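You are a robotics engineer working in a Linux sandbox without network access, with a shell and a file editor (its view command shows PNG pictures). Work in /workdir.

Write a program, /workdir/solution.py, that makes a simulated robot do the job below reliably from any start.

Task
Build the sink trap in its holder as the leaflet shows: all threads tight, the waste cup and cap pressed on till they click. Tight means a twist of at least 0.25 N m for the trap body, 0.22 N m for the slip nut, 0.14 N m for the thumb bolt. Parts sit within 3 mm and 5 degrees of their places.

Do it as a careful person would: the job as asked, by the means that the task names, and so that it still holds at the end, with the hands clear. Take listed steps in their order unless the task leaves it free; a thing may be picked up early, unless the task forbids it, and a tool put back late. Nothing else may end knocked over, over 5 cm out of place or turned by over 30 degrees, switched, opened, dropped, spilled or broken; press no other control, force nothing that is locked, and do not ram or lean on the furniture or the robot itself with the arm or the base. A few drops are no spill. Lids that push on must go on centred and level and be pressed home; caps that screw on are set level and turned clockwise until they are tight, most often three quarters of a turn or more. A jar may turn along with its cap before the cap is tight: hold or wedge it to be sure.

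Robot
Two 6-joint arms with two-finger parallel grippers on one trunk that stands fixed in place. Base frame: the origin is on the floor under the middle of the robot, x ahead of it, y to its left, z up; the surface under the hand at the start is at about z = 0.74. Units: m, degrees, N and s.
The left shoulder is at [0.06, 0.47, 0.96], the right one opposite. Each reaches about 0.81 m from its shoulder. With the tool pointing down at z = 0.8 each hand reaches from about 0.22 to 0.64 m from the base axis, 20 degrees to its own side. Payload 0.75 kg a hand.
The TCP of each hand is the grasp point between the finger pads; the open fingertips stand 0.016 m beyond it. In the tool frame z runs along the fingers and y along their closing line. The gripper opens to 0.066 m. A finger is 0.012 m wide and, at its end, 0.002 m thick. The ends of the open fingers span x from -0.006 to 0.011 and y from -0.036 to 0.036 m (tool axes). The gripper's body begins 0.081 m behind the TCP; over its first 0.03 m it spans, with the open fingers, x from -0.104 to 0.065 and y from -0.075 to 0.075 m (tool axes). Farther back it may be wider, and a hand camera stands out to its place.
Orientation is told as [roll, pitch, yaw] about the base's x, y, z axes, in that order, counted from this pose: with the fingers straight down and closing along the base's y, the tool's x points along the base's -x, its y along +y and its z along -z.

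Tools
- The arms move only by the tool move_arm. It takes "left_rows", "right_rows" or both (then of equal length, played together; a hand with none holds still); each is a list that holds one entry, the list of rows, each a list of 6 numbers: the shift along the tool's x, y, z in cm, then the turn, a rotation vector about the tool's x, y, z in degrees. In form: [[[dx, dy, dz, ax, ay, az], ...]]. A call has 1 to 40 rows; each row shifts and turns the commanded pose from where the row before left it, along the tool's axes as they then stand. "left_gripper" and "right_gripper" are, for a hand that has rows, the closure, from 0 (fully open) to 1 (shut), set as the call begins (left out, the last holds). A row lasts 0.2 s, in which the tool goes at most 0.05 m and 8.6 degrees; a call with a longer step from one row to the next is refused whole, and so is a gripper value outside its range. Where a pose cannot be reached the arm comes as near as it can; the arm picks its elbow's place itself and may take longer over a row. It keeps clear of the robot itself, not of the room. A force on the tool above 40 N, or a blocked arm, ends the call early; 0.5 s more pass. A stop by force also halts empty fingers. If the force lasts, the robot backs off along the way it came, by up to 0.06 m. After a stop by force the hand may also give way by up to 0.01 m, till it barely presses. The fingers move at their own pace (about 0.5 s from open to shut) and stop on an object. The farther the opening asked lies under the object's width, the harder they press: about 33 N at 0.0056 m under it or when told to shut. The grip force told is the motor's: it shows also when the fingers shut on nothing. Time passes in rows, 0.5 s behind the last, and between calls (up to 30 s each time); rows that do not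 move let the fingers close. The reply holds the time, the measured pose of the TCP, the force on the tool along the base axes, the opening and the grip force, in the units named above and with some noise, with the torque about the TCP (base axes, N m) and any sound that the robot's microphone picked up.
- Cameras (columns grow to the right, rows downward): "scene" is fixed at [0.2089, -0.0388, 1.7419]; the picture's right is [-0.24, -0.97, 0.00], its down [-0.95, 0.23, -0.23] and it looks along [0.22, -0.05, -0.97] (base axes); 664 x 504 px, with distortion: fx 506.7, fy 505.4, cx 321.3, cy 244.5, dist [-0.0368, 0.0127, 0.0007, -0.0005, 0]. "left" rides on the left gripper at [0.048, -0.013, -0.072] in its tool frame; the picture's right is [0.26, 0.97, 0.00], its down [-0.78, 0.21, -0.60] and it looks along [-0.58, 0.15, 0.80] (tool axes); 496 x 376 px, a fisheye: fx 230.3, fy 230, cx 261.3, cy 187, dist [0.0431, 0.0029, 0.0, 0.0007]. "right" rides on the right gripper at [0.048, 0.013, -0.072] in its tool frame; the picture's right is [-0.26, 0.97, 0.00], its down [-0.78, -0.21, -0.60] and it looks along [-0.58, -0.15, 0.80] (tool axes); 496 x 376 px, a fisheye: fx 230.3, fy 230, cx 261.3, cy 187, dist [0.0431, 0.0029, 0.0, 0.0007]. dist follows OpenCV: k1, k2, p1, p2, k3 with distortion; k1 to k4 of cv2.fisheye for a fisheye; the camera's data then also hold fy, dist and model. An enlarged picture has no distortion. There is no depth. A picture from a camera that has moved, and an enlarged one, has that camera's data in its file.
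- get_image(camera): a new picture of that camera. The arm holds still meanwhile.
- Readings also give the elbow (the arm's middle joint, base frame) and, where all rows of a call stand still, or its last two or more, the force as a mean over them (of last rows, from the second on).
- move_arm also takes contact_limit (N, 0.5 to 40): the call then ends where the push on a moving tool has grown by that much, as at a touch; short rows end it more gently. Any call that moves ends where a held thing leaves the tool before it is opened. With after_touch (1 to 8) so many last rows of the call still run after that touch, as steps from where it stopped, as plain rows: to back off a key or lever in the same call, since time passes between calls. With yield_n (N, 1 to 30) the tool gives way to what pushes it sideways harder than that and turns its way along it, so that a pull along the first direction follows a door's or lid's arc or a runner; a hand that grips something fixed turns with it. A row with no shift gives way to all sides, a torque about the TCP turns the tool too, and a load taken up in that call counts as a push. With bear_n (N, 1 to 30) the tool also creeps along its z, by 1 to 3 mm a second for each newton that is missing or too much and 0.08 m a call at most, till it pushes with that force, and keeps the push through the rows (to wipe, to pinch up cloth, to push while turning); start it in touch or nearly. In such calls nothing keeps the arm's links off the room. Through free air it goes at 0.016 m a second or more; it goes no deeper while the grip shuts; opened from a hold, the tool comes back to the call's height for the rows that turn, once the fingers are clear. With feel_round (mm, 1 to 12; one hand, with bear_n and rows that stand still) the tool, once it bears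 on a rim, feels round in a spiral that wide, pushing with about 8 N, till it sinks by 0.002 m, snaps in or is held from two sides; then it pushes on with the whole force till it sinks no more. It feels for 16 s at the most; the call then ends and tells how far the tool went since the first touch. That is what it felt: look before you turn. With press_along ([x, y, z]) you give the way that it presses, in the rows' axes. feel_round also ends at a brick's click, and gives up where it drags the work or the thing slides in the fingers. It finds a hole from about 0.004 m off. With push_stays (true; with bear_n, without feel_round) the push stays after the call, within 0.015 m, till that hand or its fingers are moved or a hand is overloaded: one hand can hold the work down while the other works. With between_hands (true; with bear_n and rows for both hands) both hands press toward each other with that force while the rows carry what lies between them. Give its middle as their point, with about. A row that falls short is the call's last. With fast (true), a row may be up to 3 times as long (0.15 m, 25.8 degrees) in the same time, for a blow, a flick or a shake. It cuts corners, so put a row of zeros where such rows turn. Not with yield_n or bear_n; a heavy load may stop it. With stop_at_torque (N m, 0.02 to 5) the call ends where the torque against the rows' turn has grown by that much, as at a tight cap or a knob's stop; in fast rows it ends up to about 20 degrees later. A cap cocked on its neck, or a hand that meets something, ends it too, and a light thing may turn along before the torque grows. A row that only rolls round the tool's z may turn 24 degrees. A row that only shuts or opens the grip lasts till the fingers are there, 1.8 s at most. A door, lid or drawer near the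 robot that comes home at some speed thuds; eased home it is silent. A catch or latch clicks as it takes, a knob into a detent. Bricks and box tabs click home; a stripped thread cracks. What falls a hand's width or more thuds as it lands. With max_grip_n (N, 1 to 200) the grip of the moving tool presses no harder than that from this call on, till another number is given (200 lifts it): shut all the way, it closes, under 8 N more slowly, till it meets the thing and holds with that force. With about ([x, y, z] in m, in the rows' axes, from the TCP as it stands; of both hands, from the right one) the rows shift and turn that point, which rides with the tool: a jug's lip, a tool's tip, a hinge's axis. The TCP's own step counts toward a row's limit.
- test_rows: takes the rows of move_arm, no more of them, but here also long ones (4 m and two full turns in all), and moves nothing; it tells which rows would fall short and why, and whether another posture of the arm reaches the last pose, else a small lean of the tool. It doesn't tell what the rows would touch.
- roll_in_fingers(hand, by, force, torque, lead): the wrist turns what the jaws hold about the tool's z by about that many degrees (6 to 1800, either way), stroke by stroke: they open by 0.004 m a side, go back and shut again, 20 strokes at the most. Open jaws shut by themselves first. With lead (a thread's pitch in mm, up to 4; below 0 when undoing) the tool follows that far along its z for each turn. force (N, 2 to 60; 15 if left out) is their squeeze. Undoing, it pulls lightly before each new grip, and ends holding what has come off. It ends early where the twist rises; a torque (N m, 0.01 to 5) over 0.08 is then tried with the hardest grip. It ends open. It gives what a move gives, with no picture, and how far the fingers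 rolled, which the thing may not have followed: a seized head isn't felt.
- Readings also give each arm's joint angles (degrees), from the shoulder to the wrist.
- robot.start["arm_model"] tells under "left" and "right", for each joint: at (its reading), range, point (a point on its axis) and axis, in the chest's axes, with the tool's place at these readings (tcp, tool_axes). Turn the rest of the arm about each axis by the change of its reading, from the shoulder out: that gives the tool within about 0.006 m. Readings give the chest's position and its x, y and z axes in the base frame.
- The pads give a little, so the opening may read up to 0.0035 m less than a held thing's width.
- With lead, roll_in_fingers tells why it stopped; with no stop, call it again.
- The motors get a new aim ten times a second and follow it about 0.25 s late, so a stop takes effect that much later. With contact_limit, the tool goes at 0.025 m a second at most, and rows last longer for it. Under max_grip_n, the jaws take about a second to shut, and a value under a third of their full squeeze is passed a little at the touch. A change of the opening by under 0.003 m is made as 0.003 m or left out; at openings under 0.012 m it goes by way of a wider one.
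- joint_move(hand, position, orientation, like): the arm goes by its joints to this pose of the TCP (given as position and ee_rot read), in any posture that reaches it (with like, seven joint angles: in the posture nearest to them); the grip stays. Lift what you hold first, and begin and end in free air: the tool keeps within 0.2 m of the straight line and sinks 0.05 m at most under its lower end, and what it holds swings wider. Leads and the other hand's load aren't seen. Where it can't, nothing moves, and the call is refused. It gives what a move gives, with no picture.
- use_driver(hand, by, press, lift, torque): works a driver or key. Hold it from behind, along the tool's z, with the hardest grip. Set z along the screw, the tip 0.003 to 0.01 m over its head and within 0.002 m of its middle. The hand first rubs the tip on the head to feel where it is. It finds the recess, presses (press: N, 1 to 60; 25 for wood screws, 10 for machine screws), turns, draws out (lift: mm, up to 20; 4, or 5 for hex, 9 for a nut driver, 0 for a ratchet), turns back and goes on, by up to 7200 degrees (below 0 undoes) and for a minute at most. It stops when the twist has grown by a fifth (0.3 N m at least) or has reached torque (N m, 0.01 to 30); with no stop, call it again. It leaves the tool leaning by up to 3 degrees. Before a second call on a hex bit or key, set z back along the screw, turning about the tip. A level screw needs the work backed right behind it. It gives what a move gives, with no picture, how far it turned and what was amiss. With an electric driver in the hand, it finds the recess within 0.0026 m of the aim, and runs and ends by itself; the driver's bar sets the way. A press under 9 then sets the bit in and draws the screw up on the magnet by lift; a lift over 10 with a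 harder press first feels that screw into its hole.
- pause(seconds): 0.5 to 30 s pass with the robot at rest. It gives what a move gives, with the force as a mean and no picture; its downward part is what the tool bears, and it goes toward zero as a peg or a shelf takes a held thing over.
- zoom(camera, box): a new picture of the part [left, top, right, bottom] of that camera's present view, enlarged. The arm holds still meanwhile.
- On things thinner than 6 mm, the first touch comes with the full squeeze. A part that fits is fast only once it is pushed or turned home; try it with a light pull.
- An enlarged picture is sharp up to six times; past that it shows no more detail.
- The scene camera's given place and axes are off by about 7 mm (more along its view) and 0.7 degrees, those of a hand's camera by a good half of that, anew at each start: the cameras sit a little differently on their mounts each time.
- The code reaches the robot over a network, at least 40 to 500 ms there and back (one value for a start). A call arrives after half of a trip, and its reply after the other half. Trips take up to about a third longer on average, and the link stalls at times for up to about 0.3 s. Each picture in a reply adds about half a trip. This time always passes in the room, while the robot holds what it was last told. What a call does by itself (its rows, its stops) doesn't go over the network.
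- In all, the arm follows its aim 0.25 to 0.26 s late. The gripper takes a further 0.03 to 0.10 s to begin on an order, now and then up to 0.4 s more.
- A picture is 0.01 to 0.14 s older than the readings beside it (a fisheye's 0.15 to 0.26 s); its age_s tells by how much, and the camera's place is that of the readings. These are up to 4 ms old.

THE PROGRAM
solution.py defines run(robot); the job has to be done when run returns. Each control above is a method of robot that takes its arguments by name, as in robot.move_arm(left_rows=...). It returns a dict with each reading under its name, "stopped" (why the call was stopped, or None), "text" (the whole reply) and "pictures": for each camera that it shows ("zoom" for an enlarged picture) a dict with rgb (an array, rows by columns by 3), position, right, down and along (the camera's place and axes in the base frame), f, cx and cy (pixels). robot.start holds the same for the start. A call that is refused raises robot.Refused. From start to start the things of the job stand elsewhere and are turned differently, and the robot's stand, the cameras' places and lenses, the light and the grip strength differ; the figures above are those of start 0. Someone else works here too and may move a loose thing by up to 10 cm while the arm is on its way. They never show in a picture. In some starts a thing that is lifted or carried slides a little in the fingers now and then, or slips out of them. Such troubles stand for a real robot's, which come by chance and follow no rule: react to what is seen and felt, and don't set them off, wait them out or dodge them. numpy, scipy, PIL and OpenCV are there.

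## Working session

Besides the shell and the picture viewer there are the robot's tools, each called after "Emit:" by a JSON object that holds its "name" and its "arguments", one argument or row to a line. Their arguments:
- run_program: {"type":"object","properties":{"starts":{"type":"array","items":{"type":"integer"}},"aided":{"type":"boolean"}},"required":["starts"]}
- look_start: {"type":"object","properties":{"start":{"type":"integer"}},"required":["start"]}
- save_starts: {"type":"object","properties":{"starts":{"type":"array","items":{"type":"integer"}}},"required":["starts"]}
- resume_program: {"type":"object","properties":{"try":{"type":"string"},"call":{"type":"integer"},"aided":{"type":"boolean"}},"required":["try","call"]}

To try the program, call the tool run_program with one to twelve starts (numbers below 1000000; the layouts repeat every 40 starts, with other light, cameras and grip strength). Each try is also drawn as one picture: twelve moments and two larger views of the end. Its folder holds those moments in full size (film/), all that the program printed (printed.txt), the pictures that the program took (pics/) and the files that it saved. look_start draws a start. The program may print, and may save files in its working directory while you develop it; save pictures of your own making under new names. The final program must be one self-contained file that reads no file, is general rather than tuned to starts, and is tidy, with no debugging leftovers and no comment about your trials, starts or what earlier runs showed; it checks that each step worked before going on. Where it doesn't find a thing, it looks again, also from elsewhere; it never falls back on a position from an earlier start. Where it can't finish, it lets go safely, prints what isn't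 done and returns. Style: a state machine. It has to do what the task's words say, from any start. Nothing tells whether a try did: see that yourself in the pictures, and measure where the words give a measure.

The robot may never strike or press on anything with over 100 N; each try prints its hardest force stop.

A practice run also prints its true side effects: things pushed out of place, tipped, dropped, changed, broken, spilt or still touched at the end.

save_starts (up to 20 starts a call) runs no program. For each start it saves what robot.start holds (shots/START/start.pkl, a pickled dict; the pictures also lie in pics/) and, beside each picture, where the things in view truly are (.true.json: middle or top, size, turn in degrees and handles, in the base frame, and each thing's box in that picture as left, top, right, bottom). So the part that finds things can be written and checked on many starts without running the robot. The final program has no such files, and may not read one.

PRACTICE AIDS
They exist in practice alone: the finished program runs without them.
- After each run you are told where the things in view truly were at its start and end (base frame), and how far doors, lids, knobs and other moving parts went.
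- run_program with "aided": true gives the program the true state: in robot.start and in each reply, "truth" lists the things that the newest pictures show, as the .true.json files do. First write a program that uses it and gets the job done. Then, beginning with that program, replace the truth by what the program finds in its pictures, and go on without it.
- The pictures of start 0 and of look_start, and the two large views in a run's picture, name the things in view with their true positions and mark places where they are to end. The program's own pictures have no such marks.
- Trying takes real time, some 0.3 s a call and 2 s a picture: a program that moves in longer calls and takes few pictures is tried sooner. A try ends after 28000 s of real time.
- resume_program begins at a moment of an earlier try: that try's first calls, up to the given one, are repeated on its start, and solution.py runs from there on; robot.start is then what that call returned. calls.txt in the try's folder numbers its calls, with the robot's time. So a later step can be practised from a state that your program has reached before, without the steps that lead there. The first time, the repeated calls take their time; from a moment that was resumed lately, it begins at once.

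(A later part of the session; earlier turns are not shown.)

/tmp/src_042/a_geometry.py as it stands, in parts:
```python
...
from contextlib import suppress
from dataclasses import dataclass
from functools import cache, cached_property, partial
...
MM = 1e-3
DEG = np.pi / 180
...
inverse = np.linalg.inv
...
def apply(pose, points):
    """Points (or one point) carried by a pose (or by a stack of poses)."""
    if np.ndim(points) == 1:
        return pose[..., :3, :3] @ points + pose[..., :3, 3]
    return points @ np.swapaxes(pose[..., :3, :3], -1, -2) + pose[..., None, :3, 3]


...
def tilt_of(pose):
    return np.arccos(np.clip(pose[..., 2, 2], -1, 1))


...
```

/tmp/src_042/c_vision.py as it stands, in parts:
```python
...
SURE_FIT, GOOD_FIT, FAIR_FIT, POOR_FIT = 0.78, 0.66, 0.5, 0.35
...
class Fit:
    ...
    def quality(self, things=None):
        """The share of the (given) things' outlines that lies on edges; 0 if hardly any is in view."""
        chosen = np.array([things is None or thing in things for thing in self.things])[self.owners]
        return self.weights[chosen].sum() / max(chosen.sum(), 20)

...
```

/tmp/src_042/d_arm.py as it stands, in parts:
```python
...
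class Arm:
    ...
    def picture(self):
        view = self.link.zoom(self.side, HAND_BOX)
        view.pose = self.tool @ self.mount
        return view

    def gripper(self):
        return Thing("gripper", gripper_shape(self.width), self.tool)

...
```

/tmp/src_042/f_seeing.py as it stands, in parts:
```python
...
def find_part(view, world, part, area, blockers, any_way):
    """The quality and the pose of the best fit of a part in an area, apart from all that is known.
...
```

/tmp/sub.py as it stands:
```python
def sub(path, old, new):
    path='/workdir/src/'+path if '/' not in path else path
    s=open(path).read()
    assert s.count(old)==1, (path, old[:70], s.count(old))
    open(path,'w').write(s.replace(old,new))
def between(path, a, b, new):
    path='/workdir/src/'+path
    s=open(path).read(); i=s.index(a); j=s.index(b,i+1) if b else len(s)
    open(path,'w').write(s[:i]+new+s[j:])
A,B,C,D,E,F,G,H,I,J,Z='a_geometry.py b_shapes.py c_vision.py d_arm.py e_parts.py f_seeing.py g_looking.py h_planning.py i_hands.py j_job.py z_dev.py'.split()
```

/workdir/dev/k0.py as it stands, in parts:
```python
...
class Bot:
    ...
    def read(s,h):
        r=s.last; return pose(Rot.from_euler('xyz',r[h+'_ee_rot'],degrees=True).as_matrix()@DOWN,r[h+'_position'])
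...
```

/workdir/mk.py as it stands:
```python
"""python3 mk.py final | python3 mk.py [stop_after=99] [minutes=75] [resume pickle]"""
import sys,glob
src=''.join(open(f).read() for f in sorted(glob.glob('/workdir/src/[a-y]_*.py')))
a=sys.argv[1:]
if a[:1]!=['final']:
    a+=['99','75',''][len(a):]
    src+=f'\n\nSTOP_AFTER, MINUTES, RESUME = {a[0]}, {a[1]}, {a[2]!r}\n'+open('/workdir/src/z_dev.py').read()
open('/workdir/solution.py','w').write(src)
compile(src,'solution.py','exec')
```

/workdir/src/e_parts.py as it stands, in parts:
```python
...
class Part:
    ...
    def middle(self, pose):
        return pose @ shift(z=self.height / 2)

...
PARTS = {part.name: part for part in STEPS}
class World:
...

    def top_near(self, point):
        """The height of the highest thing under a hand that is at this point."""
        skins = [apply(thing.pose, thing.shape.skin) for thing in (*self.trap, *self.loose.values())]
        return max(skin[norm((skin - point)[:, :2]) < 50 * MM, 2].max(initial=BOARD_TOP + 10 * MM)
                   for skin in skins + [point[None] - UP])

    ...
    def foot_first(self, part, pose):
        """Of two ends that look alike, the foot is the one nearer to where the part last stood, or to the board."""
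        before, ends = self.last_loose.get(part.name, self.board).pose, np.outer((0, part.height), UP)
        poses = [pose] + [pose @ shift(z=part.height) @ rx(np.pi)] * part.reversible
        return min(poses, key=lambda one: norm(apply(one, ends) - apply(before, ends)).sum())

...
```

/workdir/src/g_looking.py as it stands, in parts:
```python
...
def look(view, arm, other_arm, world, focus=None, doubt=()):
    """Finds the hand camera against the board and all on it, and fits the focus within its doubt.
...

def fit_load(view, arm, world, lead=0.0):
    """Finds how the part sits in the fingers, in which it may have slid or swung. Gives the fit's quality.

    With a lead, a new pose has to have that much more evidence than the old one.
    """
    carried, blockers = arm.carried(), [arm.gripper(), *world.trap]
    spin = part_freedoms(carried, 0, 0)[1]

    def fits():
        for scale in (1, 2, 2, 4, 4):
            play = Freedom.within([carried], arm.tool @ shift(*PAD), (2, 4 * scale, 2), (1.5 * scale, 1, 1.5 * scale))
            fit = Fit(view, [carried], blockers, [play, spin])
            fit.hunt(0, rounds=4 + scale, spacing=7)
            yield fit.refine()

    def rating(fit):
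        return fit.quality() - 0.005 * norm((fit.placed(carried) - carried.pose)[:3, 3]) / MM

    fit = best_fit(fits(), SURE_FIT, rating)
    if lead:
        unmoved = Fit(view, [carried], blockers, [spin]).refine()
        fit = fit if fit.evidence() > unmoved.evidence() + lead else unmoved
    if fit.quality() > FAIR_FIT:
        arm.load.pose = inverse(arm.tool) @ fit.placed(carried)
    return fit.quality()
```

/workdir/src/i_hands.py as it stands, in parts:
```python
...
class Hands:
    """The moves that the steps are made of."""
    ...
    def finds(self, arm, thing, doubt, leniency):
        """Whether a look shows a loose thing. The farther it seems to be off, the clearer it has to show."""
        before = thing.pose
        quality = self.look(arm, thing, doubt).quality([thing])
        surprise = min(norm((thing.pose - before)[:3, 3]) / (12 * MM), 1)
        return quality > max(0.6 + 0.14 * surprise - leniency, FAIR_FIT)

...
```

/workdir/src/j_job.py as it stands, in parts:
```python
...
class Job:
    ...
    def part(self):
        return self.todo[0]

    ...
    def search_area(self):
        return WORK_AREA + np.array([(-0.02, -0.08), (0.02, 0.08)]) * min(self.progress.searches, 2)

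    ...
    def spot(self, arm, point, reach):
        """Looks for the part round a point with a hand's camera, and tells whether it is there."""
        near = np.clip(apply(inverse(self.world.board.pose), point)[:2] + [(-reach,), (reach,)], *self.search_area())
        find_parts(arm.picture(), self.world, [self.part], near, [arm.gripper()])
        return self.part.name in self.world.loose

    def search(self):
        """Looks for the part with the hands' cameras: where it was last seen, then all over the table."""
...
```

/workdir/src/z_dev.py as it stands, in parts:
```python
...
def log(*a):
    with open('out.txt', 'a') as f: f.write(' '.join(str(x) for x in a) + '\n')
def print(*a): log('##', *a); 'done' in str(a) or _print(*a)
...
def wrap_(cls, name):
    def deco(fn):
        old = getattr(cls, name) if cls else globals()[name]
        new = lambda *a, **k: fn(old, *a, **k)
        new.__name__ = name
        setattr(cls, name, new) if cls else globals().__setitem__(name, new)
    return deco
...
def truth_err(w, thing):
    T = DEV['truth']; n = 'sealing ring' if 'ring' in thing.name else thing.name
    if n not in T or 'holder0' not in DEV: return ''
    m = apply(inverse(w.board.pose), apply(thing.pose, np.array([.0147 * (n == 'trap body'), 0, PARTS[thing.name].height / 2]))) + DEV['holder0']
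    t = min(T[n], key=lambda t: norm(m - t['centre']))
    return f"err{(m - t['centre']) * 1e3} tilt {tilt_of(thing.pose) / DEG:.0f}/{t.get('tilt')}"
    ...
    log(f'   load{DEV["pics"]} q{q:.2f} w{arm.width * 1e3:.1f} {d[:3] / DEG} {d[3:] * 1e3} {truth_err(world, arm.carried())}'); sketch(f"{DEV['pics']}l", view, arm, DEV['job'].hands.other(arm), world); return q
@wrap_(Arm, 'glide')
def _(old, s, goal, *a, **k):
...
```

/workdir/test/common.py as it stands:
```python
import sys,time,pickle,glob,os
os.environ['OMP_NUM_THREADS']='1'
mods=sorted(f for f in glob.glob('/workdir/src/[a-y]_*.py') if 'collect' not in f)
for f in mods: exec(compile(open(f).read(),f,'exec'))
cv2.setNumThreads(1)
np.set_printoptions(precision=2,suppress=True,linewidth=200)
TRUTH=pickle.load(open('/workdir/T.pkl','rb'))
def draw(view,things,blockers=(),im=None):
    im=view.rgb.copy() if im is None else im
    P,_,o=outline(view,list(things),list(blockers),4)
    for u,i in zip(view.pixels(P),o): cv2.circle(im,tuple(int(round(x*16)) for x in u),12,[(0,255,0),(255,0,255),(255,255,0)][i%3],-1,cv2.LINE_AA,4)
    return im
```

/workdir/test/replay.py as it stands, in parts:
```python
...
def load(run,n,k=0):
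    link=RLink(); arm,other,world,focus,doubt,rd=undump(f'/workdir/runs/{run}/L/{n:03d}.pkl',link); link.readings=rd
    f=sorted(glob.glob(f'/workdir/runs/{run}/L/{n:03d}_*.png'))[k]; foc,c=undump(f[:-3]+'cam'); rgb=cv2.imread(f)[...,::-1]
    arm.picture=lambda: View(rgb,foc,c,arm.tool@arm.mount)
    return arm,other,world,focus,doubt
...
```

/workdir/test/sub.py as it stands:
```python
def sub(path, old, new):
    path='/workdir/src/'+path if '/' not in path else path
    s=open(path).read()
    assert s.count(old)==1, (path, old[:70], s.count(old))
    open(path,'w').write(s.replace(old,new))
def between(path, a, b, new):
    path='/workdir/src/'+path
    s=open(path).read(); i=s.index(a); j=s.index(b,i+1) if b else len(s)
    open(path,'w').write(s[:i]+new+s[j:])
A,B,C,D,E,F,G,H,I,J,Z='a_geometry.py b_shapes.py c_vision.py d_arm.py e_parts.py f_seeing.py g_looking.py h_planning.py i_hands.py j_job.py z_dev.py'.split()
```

```bash
cd /workdir; for s in 217 251; do grep -A42 -m1 'plan \[red washer\]' runs/042_start$s/out.txt | grep -v "travel#" | cut -c1-150; echo; done; grep -h "red washer err" runs/042_*/out.txt | head -40
```

```text
plan [red washer] call 242 t466.8 real 1055 cpu 60
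  pick right 28 cost 0.0 at [ 265.5   93.2  751.9] tilt 18 
take [red washer] call 242 t466.8 real 1055 cpu 60
  look46 r q0.78 st0.00 d0.1° [-0.8  0.6 -0.4] focus0.60 [ 1.1 -1.4  0.5] 8° err[ 0.4 -1.6  6.8] tilt 13/18 0.2s
look_around [red washer] call 244 t471.5 real 1061 cpu 60
    glide#245 z64.0 [ 0.  -0.3  1.2] 0.1° F[-0.7 -3.  -0.7]
## red washer: it is not where it was
recover [red washer] call 245 t473.2 real 1063 cpu 60
survey [red washer] call 245 t473.2 real 1063 cpu 60
    red washer err[-0.9 -0.8  6.4] tilt 19/18
    slip nut err[ 0.1  0.6 -0.8] tilt 11/11
    waste cup err[ 0.1  0.4  0.7] tilt 0/0
    upper sealing ring err[ 0.1  0.4  0.4] tilt 0/0
    waste strainer err[ 0.3  0.3  0.5] tilt 0/0
    thumb bolt err[-1.2 -0.3 -0.4] tilt 90/90
    waste cap err[-0.   0.3 -0.1] tilt 0/0
plan [red washer] call 254 t481.9 real 1090 cpu 63
  pick left 36 cost 0.3 at [ 265.6   93.2  752.1] tilt 19 
take [red washer] call 254 t481.9 real 1090 cpu 63
  look47 l q0.88 st0.00 d0.1° [-1.3  0.2  1. ] focus0.85 [ 3.9 -0.7 -2.5] 19° err[ 2.5 -0.4  3.8] tilt 19/18 0.2s
    glide#257 z32.8 [-0.4 -0.4 -2.6] 0.2° F[ 2.  -2.3 -0.7]
  look48 l q0.88 st0.00 d0.4° [ 0.8  0.7  0.3] focus0.85 [-0.9  0.1 -0.8] 1° err[ 1.7 -0.3  3.1] tilt 19/18 0.3s
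    glide#259 z18.6 [-0.7  0.3 -0.7] 0.2° F[ 0.6  0.4 -0.8]
    glide#260 z8.0 [-1.5  0.3  0.2] 0.1° F[-2.   1.8 -0.5]
    glide#261 z8.0 [-0.8  0.2  0.2] 0.2° F[-1.2  0.7 -0.7]
    squeeze#262 w38.1 gf33.2
    glide#263 z53.4 [ 0.6  0.4 -0.5] 0.4° F[ 0.4 -0.5 -1.6]
   load49 q0.86 w38.1 [-0.  -0.3  0. ] [-0.7 -0.1  0.6] err[ 0.4  0.3  2.8] tilt 19/18
insert [red washer] call 264 t506.1 real 1123 cpu 64
  look50 l q0.86 st0.85 d0.4° [ 1.8 -0.6 -0.3] top err[-0.3  0.6  0.6] tilt 0/0 0.2s
   load50 q0.86 w38.1 [ 0.2 -0.4 -0.1] [-0.1 -0.   0.5] err[ 0.6  0.5  0.7] tilt 1/1
    glide#267 z205.3 [-0.6  1.  -1.4] 0.3° F[-2.2  3.8 -1.7]
  look51 l q0.87 st0.85 d0.1° [-0.2 -0.2 -0. ] top err[-0.2  0.7  0.7] tilt 0/0 0.2s
   load51 q0.85 w38.1 [-0.1 -0.1  0. ] [-0.1 -0.   0.1] err[ 0.1  0.3  1.1] tilt 0/0
    glide#269 z197.9 [-0.1  0.9 -0.9] 0.4° F[-3.9  5.2 -2.3]
    glide#270 z199.7 [-0.  -1.2  0.8] 0.3° F[-0.1 -1.2 -1.3]
    glide#271 z198.8 [-1.  -0.1 -0.1] 0.2° F[ 3.4 -4.4  1.1]
  look52 l q0.86 st0.84 d0.1° [-0.  -0.1 -0.1] top err[-0.3  1.   0.9] tilt 0/0 0.2s
   load52 q0.84 w38.1 [ 0.1  0.1 -0.1] [ 0.   0.1 -0. ] err[-0.   0.5  0.5] tilt 1/0

plan [red washer] call 252 t525.4 real 1173 cpu 63
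  pick left 28 cost 0.2 at [ 335.6 -109.3  752.3] tilt 16 
take [red washer] call 252 t525.4 real 1173 cpu 63
  look45 l q0.79 st0.00 d0.3° [-1.6 -0.5 -0.4] focus0.64 [ 0.4  0.5  0.5] 11° err[-0.8  1.2  5.1] tilt 18/23 0.3s
    glide#255 z38.0 [ 0.7 -0.8  1.7] 0.3° F[ 1.1 -1.2 -0.4]
  look46 l q0.77 st0.00 d0.2° [-0.4 -0.5 -0.6] focus0.67 [-0.1  0.2  0.5] 1° err[-1.   1.4  5.6] tilt 19/23 0.2s
    glide#257 z22.4 [-0.3  0.3 -0.5] 0.2° F[ 1.1 -1.1 -0.5]
    glide#258 z12.5 [ 0.3 -1.3  0.1] 0.2° F[ 2.1 -3.3 -0.7]
    glide#259 z10.6 [-0.7  1.1 -1.9] 0.3° F[-1.6  3.9  0.1]
    glide#260 z10.9 [ 0.1  0.7 -1.6] 0.4° F[ 1.9 -2.1 -0.3]
    glide#261 z11.1 [ 0.   0.3 -1.3] 0.2° F[ 1.2 -1.4  0. ]
    squeeze#262 w0.0 gf24.5
    glide#264 z61.1 [ 0.8  1.5 -4. ] 0.4° F[ 0.5 -0.4 -1.7]
## red washer: the fingers closed to 0 mm on it
recover [red washer] call 264 t550.5 real 1206 cpu 63
survey [red washer] call 264 t550.5 real 1206 cpu 63
    red washer err[ 0.1  0.   0.5] tilt 0/0
    slip nut err[-0.1 -0.3  0. ] tilt 0/0
    waste cup err[-0.  -0.3  0.7] tilt 1/0
    upper sealing ring err[-0.1 -0.2  0.3] tilt 0/0
    waste strainer err[ 0.1 -0.4  0.5] tilt 0/0
    thumb bolt err[-0.4 -3.  -0.4] tilt 90/90
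    waste cap err[ 0.3  0.  -0.1] tilt 18/18
plan [red washer] call 274 t558.2 real 1232 cpu 66
  pick left 28 cost 0.2 at [ 346.9 -125.4  748. ] tilt 0 
take [red washer] call 274 t558.2 real 1232 cpu 66
  look47 l q0.83 st0.84 d0.2° [ 0.8  0.9  0.2] focus0.85 [ 0.5 -0.3 -0.5] 1° err[ 0.6 -0.3  0. ] tilt 1/0 0.4s
    glide#277 z30.2 [ 0.2 -0.4 -1.5] 0.1° F[ 2.7 -2.8  0.3]
  look48 l q0.84 st0.83 d0.0° [-0.1 -0.2  0.1] focus0.87 [ 0.1 -0.1  0.1] 0° err[ 0.6 -0.3  0.1] tilt 1/0 0.3s
    glide#279 z14.9 [-0.8  0.1 -2.7] 0.2° F[ 1.3 -1.8 -0.6]
    glide#280 z13.0 [-2.2  1.3 -4.6] 0.5° F[ 2.7 -4.6 -1. ]
    glide#281 z14.0 [-1.4  0.5 -3.6] 0.1° F[ 1.5 -2.7 -0.3]
    glide#282 z9.0 [-1.1 -0.3  1.9] 0.2° F[-0.9  0.6 -0.3]
    glide#283 z8.8 [-0.6  0.2  1.7] 0.1° F[ 0.2  1.  -0.5]
    glide#284 z7.9 [-0.9 -0.1  0.8] 0.1° F[ 0.8 -0.6 -0.8]
    squeeze#285 w38.2 gf31.7
    glide#286 z49.0 [-1.3 -0.4  0.5] 0.1° F[ 1.5 -3.  -0.3]
   load49 q0.86 w38.2 [-0.3 -0.6  0.1] [ 0.4 -0.8  0. ] err[ 0.4 -0.8 -1. ] tilt 1/0
insert [red washer] call 287 t588.5 real 1271 cpu 68

    red washer err[-0.7 -0.7  6.2] tilt 18/18
    red washer err[-0.9 -0.8  6.4] tilt 19/18
    red washer err[-0.6  1.   4.7] tilt 16/23
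    red washer err[ 0.1  0.   0.5] tilt 0/0
    red washer err[ 0.2  0.3  0.5] tilt 0/0
    red washer err[-1.   0.   2.6] tilt 6/14
    red washer err[-0.8  1.   4.8] tilt 14/19
    red washer err[-0.1 -0.7  0.5] tilt 0/0
    red washer err[ 0.1  0.4  0.5] tilt 0/0
    red washer err[ 0.1  0.1  0.5] tilt 0/0
    red washer err[-1.2  0.8  6.3] tilt 17/0
    red washer err[ 0.1 -0.1  0.5] tilt 0/0
    red washer err[-0.3  1.  -0.1] tilt 24/24
    red washer err[-0.   0.8  0.5] tilt 0/0
```

```bash
cd /workdir; cat > test/refind.py <<'EOF'
exec(open('/workdir/test/replay.py').read())
import re, multiprocessing as mp
nums=lambda s:[float(x) for x in re.findall(r'-?\d+\.?\d*',s)]
def one(a):
    run,n,line=a
    arm,other,world,focus,doubt=load(run,n); part=PARTS[focus.name]
    br=re.findall(r'\[(.*?)\]',line); mid=np.array([.0147*(part.name=='trap body'),0,part.height/2])
    try: fit=look(arm.picture(),arm,other,world,focus,doubt)
    except Setback as e: return f'{run} {n} {e}'
    q=fit.quality([focus]); t0=time.process_time()
    del world.loose[focus.name]
    near=apply(inverse(world.board.pose),part.middle(focus.pose)[:3,3])[:2]+[(-.015,),(.015,)]
    q2,pose=find_part(fit.view,world,part,near,[arm.gripper()],False)
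    s=f'{run[-3:]} {n} {part.name} q{q:.2f} tilt {tilt_of(focus.pose)/DEG:.0f} | {line.split("err")[1]} | q2 {q2:.2f}'
    if pose is not None:
        pose=world.foot_first(part,pose); s+=f' moved {(apply(pose,mid)-apply(focus.pose,mid))*1e3} tilt {tilt_of(pose)/DEG:.0f} {time.process_time()-t0:.1f}s'
    return s
jobs=[]
for f in sorted(glob.glob('/workdir/runs/042*/out.txt')+glob.glob('/workdir/runs/039*/out.txt')):
    for m in re.finditer(r'^take \[.*?(?=^[a-z_]+ \[)',open(f).read(),re.S|re.M):
        for l in m.group(0).split('\n'):
            if l.startswith('  look') and 'focus' in l and 'err' in l and float(re.search(r'focus(\d\.\d+)',l)[1])<.76: jobs.append((f.split('/')[3],int(re.match(r'\s*look(\d+)',l)[1]),l))
print(len(jobs))
with mp.Pool(2) as P:
    for r in P.imap(one,jobs): print(r)
EOF
timeout 200 python3 test/refind.py
```

```text
62
t12 23 trap body q0.70 tilt 0 | [ 0.   0.3  0.3] tilt 1/0 1.1s | q2 0.85 moved [-0.02  0.02  0.  ] tilt 0 0.6s
t12 46 red washer q0.21 tilt 8 | [ -0.2 -94.2   9.4] tilt 8/0 0.7s | q2 0.00
t12 86 waste strainer q0.73 tilt 1 | [ 0.4 -0.   0.8] tilt 1/0 0.3s | q2 0.73 moved [ 0.09 -0.04 -0.13] tilt 0 0.5s
t12 114 waste cap q0.72 tilt 1 | [-0.4  0.2  0.1] tilt 1/0 0.3s | q2 0.71 moved [-0.   -0.01 -0.05] tilt 0 0.4s
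t16 4 sediment cup q0.74 tilt 0 | [-0.2 -0.9  0.5] tilt 0/0 0.3s | q2 0.75 moved [ 0.18  0.12 -0.32] tilt 0 0.2s
t16 18 trap body q0.75 tilt 89 | [-1.2 -2.6 -3.8] tilt 89/90 0.7s | q2 0.76 moved [-0.03  0.02 -0.  ] tilt 89 1.2s
t20 47 red washer q0.77 tilt 1 | [ 1.4 -2.2  3.8] tilt 2/0 0.3s | q2 0.83 moved [-1.4   2.39 -2.72] tilt 0 0.1s
t20 92 thumb bolt q0.74 tilt 90 | [ 0.4 -0.  -0.5] tilt 90/90 0.3s | q2 0.74 moved [-0.16  0.09  0.2 ] tilt 90 0.4s
217 19 trap body q0.63 tilt 85 | [  4.  -11.2   4.8] tilt 86/90 0.9s | q2 0.86 moved [-4.93  9.18 -4.37] tilt 90 0.6s
217 20 trap body q0.59 tilt 85 | [ 5.6 -9.4  4.1] tilt 85/90 0.8s | q2 0.83 moved [-4.61  9.78 -0.92] tilt 90 0.7s
225 37 dip tube q0.43 tilt 89 | [ 1.1 16.8 -0. ] tilt 89/90 0.6s | q2 0.60 moved [  2.26 -15.58   0.89] tilt 91 0.5s
225 38 dip tube q0.53 tilt 90 | [ 6.1 11.7 -0.4] tilt 81/90 0.5s | q2 0.73 moved [-6.42 -5.04  2.31] tilt 91 0.7s
225 39 dip tube q0.40 tilt 81 | [ 6.1 11.7 -0.4] tilt 81/90 0.5s | q2 0.74 moved [ -6.46 -11.     1.91] tilt 90 0.6s
225 44 dip tube q0.45 tilt 89 | [ 1.  16.7 -0.1] tilt 89/90 0.6s | q2 0.68 moved [ -2.35 -16.02   0.31] tilt 91 0.8s
225 46 dip tube q0.60 tilt 85 | [-1.8 12.5  2.1] tilt 85/90 0.2s | q2 0.71 moved [  1.23 -11.88  -2.27] tilt 90 1.3s
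225 47 dip tube q0.64 tilt 85 | [-2.1 10.9  3.1] tilt 86/90 0.2s | q2 0.76 moved [  2.23 -11.37  -3.35] tilt 90 1.3s
t28 4 sediment cup q0.75 tilt 1 | [-0.1  0.3  0.6] tilt 1/0 0.3s | q2 0.75 moved [ 0.09  0.07 -0.17] tilt 0 0.2s
t28 84 waste strainer q0.72 tilt 1 | [ 0.9 -0.3  0.5] tilt 1/0 0.3s | q2 0.72 moved [-0.11  0.07  0.04] tilt 0 0.4s
t28 85 waste strainer q0.67 tilt 0 | [ 0.6 -0.2  0.7] tilt 0/0 0.3s | q2 0.67 moved [-0.05  0.1   0.04] tilt 0 0.4s
t28 120 waste cap q0.75 tilt 1 | [ 0.4  0.   0.2] tilt 0/0 0.3s | q2 0.76 moved [ 0.01  0.12 -0.11] tilt 0 0.4s
t28 121 waste cap q0.74 tilt 0 | [ 0.3  0.6  0. ] tilt 1/0 0.3s | q2 0.73 moved [-0.03  0.12 -0.12] tilt 0 0.4s
t29 23 trap body q0.85 tilt 1 | [ 0.7 -0.2  0.5] tilt 1/0 1.0s | q2 0.85 moved [-0.02  0.06 -0.01] tilt 0 0.6s
t29 91 waste strainer q0.72 tilt 0 | [ 0.4 -0.4  0.6] tilt 0/0 0.3s | q2 0.72 moved [-0.16  0.15  0.09] tilt 0 0.5s
t29 123 waste cap q0.07 tilt 0 | [-64.1 -40.1  -0.1] tilt 0/0 0.8s | q2 0.00
rt8 3 sediment cup q0.54 tilt 27 | [23.   0.3 -0.3] tilt 28/0 0.8s | q2 0.77 moved [-22.81  -1.06   1.39] tilt 0 0.2s
rt8 4 sediment cup q0.30 tilt 28 | [23.   0.3 -0.3] tilt 28/0 1.2s | q2 0.56 moved [-20.03 -13.35   4.25] tilt 21 0.2s
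rt8 34 dip tube q0.77 tilt 1 | [ 0.7 -0.2  0.1] tilt 2/0 0.2s | q2 0.76 moved [ 0.58  1.15 -0.13] tilt 0 0.2s
rt8 79 waste strainer q0.71 tilt 0 | [-0.  -0.1  0.9] tilt 0/0 0.3s | q2 0.72 moved [ 0.04 -0.08 -0.11] tilt 0 0.5s
rt8 108 waste cap q0.71 tilt 0 | [ 0.1  0.2  0.2] tilt 0/0 0.3s | q2 0.70 moved [ 0.01  0.01 -0.07] tilt 0 0.3s
217 46 red washer q0.58 tilt 13 | [ 0.4 -1.6  6.8] tilt 13/18 0.2s | q2 0.86 moved [-0.82  2.98 -6.82] tilt 18 0.2s
251 4 sediment cup q0.74 tilt 0 | [-0.1  0.1  0.9] tilt 1/0 0.3s | q2 0.76 moved [ 0.05 -0.   -0.45] tilt 1 0.2s
251 18 trap body q0.69 tilt 91 | [-0.7 -0.5 -2.1] tilt 91/90 0.8s | q2 0.68 moved [-0.19  0.2  -1.41] tilt 90 1.6s
251 19 trap body q0.74 tilt 91 | [-0.8 -0.6 -2.5] tilt 91/90 0.8s | q2 0.80 moved [0.21 0.25 3.2 ] tilt 90 0.8s
251 38 dip tube q0.74 tilt 4 | [ 0.8  0.6  0.3] tilt 3/0 0.3s | q2 0.70 moved [-0.26  0.12  0.45] tilt 1 0.2s
251 39 dip tube q0.73 tilt 1 | [ 0.6  0.6  0.8] tilt 1/0 0.2s | q2 0.72 moved [-0.04  0.19  0.15] tilt 1 0.2s
251 45 red washer q0.64 tilt 18 | [-0.8  1.2  5.1] tilt 18/23 0.3s | q2 0.83 moved [-0.16 -2.71 -5.91] tilt 23 0.2s
251 46 red washer q0.66 tilt 19 | [-1.   1.4  5.6] tilt 19/23 0.2s | q2 0.82 moved [ 0.36 -2.88 -6.31] tilt 23 0.2s
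251 84 waste strainer q0.63 tilt 2 | [ 0.3 -0.   0.7] tilt 2/0 0.4s | q2 0.64 moved [ 0.59 -0.23 -0.31] tilt 0 0.7s
253 91 thumb bolt q0.60 tilt 90 | [ 4.   0.9 -0.1] tilt 90/118 0.2s | q2 0.60 moved [-2.21 -0.18 -1.3 ] tilt 103 0.5s
253 92 thumb bolt q0.60 tilt 88 | [-1.7  1.2 -0. ] tilt 91/118 0.2s | q2 0.62 moved [-9.02 -1.75 -7.63] tilt 90 0.4s
274 3 sediment cup q0.75 tilt 1 | [ 0.   0.5 -0.2] tilt 2/0 0.3s | q2 0.76 moved [-0.06 -0.33  0.21] tilt 0 0.2s
274 4 sediment cup q0.70 tilt 1 | [ 0.2  0.6 -0.1] tilt 1/0 0.3s | q2 0.68 moved [0.42 0.11 0.33] tilt 0 0.2s
274 17 trap body q0.72 tilt 95 | [-0.  -0.6  1.5] tilt 96/90 0.8s | q2 0.80 moved [ 0.09  0.68 -0.29] tilt 90 0.5s
274 18 trap body q0.72 tilt 89 | [ 0.3  0.   1. ] tilt 89/90 0.9s | q2 0.74 moved [ 0.35 -0.04 -0.29] tilt 90 0.9s
274 120 waste cap q0.74 tilt 1 | [-0.7  0.4 -0.1] tilt 1/0 0.5s | q2 0.74 moved [ 0.06 -0.12  0.03] tilt 0 0.4s
275 114 waste strainer q0.73 tilt 1 | [ 1.  -0.7  0.4] tilt 1/0 0.4s | q2 0.77 moved [-0.17  0.11  0.1 ] tilt 0 0.8s
275 115 waste strainer q0.65 tilt 1 | [ 0.6 -0.7  0.6] tilt 1/0 0.5s | q2 0.66 moved [-0.05  0.03  0.  ] tilt 0 0.7s
277 91 waste strainer q0.56 tilt 32 | [  5.2 -10.3   6.4] tilt 37/15 0.8s | q2 0.88 moved [-7.92  8.02 -6.42] tilt 15 0.3s
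277 93 waste strainer q0.67 tilt 14 | [ 0.4 -0.5  0.4] tilt 14/15 0.3s | q2 0.70 moved [-0.08  0.11  0.11] tilt 14 0.5s
278 87 waste strainer q0.71 tilt 0 | [-0.1 -0.1  1. ] tilt 0/0 0.3s | q2 0.72 moved [ 0.14 -0.09 -0.07] tilt 0 0.6s
278 95 waste strainer q0.69 tilt 3 | [ 0.5 -0.7  0.8] tilt 3/4 0.4s | q2 0.00
278 96 waste strainer q0.66 tilt 3 | [ 0.2 -0.3  0.7] tilt 3/4 0.4s | q2 0.00
279 3 sediment cup q0.69 tilt 1 | [-0.5  0.1  0.8] tilt 1/0 0.4s | q2 0.70 moved [ 0.4   0.81 -0.55] tilt 0 0.2s
279 4 sediment cup q0.65 tilt 2 | [-0.2  0.3  0.8] tilt 0/0 0.3s | q2 0.67 moved [ 0.48  0.83 -0.09] tilt 0 0.2s
279 11 lower sealing ring q0.73 tilt 0 | [ 0.4  0.7  0.2] tilt 0/0 0.3s | q2 0.75 moved [-0.16 -0.25  0.19] tilt 0 0.1s
279 12 lower sealing ring q0.71 tilt 0 | [ 0.5  0.8  0.2] tilt 0/0 0.3s | q2 0.73 moved [ 0.07  0.12 -0.09] tilt 0 0.1s
279 40 dip tube q0.70 tilt 3 | [ 0.5  0.6 -0.4] tilt 3/0 0.2s | q2 0.71 moved [-0.   -0.13  0.05] tilt 3 0.2s
279 41 dip tube q0.71 tilt 3 | [ 0.4  0.7 -0.1] tilt 3/0 0.1s | q2 0.69 moved [-0.36 -0.7   0.48] tilt 1 0.2s
279 91 waste strainer q0.75 tilt 20 | [-0.7 -0.4  0.5] tilt 20/20 0.3s | q2 0.75 moved [ 0.16  0.11 -0.34] tilt 20 0.5s
279 92 waste strainer q0.67 tilt 19 | [-0.5 -0.3  0.6] tilt 19/20 0.3s | q2 0.68 moved [ 0.05 -0.01 -0.1 ] tilt 19 0.5s
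279 98 thumb bolt q0.23 tilt 90 | [-14.8 -96.1  -0.4] tilt 90/90 0.7s | q2 0.00
279 126 waste cap q0.70 tilt 1 | [-1.   0.6  0.2] tilt 1/0 0.4s | q2 0.67 moved [ 0.09 -0.06 -0.01] tilt 0 0.4s
```

```bash
cd /workdir; python3 - <<'EOF'
exec(open('test/sub.py').read())
sub(I,'''        before = thing.pose
        quality = self.look(arm, thing, doubt).quality([thing])
''','''        before, fit = thing.pose, self.look(arm, thing, doubt)
        quality = fit.quality([thing])
        if quality < SURE_FIT:
            quality = fit_afresh(fit.view, self.world, thing, quality, [arm.gripper()])
''')
sub(G,'''def fit_load(''','''def fit_afresh(view, world, thing, quality, blockers):
    """Seeks a loose thing round its place as if it were unknown, and keeps a clearly better fit. Gives the quality."""
    part, others = PARTS[thing.name], copy(world)
    others.loose = {name: other for name, other in world.loose.items() if other is not thing}
    near = world.area_round(part.middle(thing.pose)[:3, 3], 15 * MM)
    fresh_quality, pose = find_part(view, others, part, near, blockers, any_way=False)
    if fresh_quality < quality + 0.06:
        return quality
    thing.pose = world.foot_first(part, pose)
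    return fresh_quality


def fit_load(''')
sub(E,'''    def top_near(self''','''    def area_round(self, point, reach):
        """The corners of a square in the board's frame."""
        return apply(inverse(self.board.pose), point)[:2] + [(-reach,), (reach,)]

    def top_near(self''')
sub(J,'''        near = np.clip(apply(inverse(self.world.board.pose), point)[:2] + [(-reach,), (reach,)], *self.search_area())
''','''        near = np.clip(self.world.area_round(point, reach), *self.search_area())
''')
sub(A,'from dataclasses','from copy import copy\nfrom dataclasses')
sub(Z,'''@wrap_(Arm, 'glide')''','''@wrap_(None, 'fit_afresh')
def _(old, view, world, thing, quality, blockers):
    q = old(view, world, thing, quality, blockers)
    if q != quality: log(f'   afresh q{q:.2f} {truth_err(world, thing)}')
    return q
@wrap_(Arm, 'glide')''')
EOF
sed -n 1,40p src/a_geometry.py; grep -n -A8 "def spun_like" src/*.py; python3 mk.py final && python3 test/lint.py | tail -3
cat > /tmp/t.py <<'EOF'
exec(open('/workdir/test/replay.py').read())
for run,n in (('042_start217',46),('042_start251',45),('042_start277',91),('042_start279',98),('042_start278',95),('042_start279',11)):
    arm,other,world,focus,doubt=load(run,n)
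    h=Hands.__new__(Hands); h.world=world; h.arms=[arm,other]; p=focus.pose
    print(run,n,h.finds(arm,focus,doubt,0),(focus.pose-p)[:3,3]*1e3,tilt_of(focus.pose)/DEG, focus is world.loose[focus.name])
EOF
python3 /tmp/t.py; ls runs | sed 's/.*start//' | sort -n | uniq | tr '\n' ' '
```

```text
"""Builds the sink trap in its holder, part by part, in the order of the leaflet.

The scene camera finds the board and the loose parts. Each part is then picked and put in under
the eye of a hand camera: outline models are fitted to its pictures, which also tells where the
soft arm really is. The state machine in `Job` runs the steps and recovers from setbacks.

Lengths are metres and angles radians, except in the tables, which are in millimetres and degrees.
Poses are 4 x 4 matrices. A twist is a rotation vector followed by a translation.
"""
from contextlib import suppress
from copy import copy
from dataclasses import dataclass
from functools import cache, cached_property, partial
from itertools import permutations, product
from operator import itemgetter

import cv2
import numpy as np

MM = 1e-3
DEG = np.pi / 180
UP = np.array([0.0, 0.0, 1.0])


class Setback(Exception):
    """A step did not go as planned."""


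# ---------------------------------------------------------------------------------------- geometry

def shift(x=0.0, y=0.0, z=0.0):
    """A translation; array arguments give a stack of them."""
    offset = np.stack(np.broadcast_arrays(x, y, z), -1)
    pose = np.tile(np.eye(4), offset.shape[:-1] + (1, 1))
    pose[..., :3, 3] = offset
    return pose


def rotation(axis, angle):
    """A turn about a coordinate axis; an array of angles gives a stack of them."""
src/a_geometry.py:114:def spun_like(pose, other):
src/a_geometry.py-115-    """The pose turned about its own z axis to come nearest to the other."""
src/a_geometry.py-116-    return pose @ rz(yaw_of(inverse(pose) @ other))
src/a_geometry.py-117-
src/a_geometry.py-118-
src/a_geometry.py-119-# -------------------------------------------------------------------------------------- kinematics
src/a_geometry.py-120-
src/a_geometry.py-121-SHOULDERS = {"left": np.array([0.06, 0.47, 0.9601]), "right": np.array([0.06, -0.47, 0.9601])}
src/a_geometry.py-122-JOINT_SIGNS = {"left": np.array([-1, 1, 1, -1, 1, -1]), "right": np.ones(6)}
unused globals []
unused methods []
unknown attrs []
042_start217 46 True [ 1.78 -0.24 -4.9 ] 18.74999496789455 True
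042_start251 45 True [ 1.54 -0.2  -3.83] 22.90920772290246 True
042_start277 91 True [-8.08  8.36 -8.37] 15.047607484698291 True
042_start279 98 False [0. 0. 0.] 90.0300376346104 True
042_start278 95 True [ 0.59 -0.7   0.  ] 3.2542049847998085 True
042_start279 11 True [ 0.56  0.11 -0.23] 0.3639129686897532 True
0 1 2 3 4 5 6 7 8 9 10 11 12 13 14 15 16 18 19 20 21 22 23 24 25 26 27 28 29 31 33 36 41 42 43 45 46 48 49 50 58 61 62 71 217 225 251 253 259 261 270 272 274 275 277 278 279 
```

```bash
cd /workdir; python3 mk.py 99 100; python3 -c "import solution"
```

```text
(no output)
```

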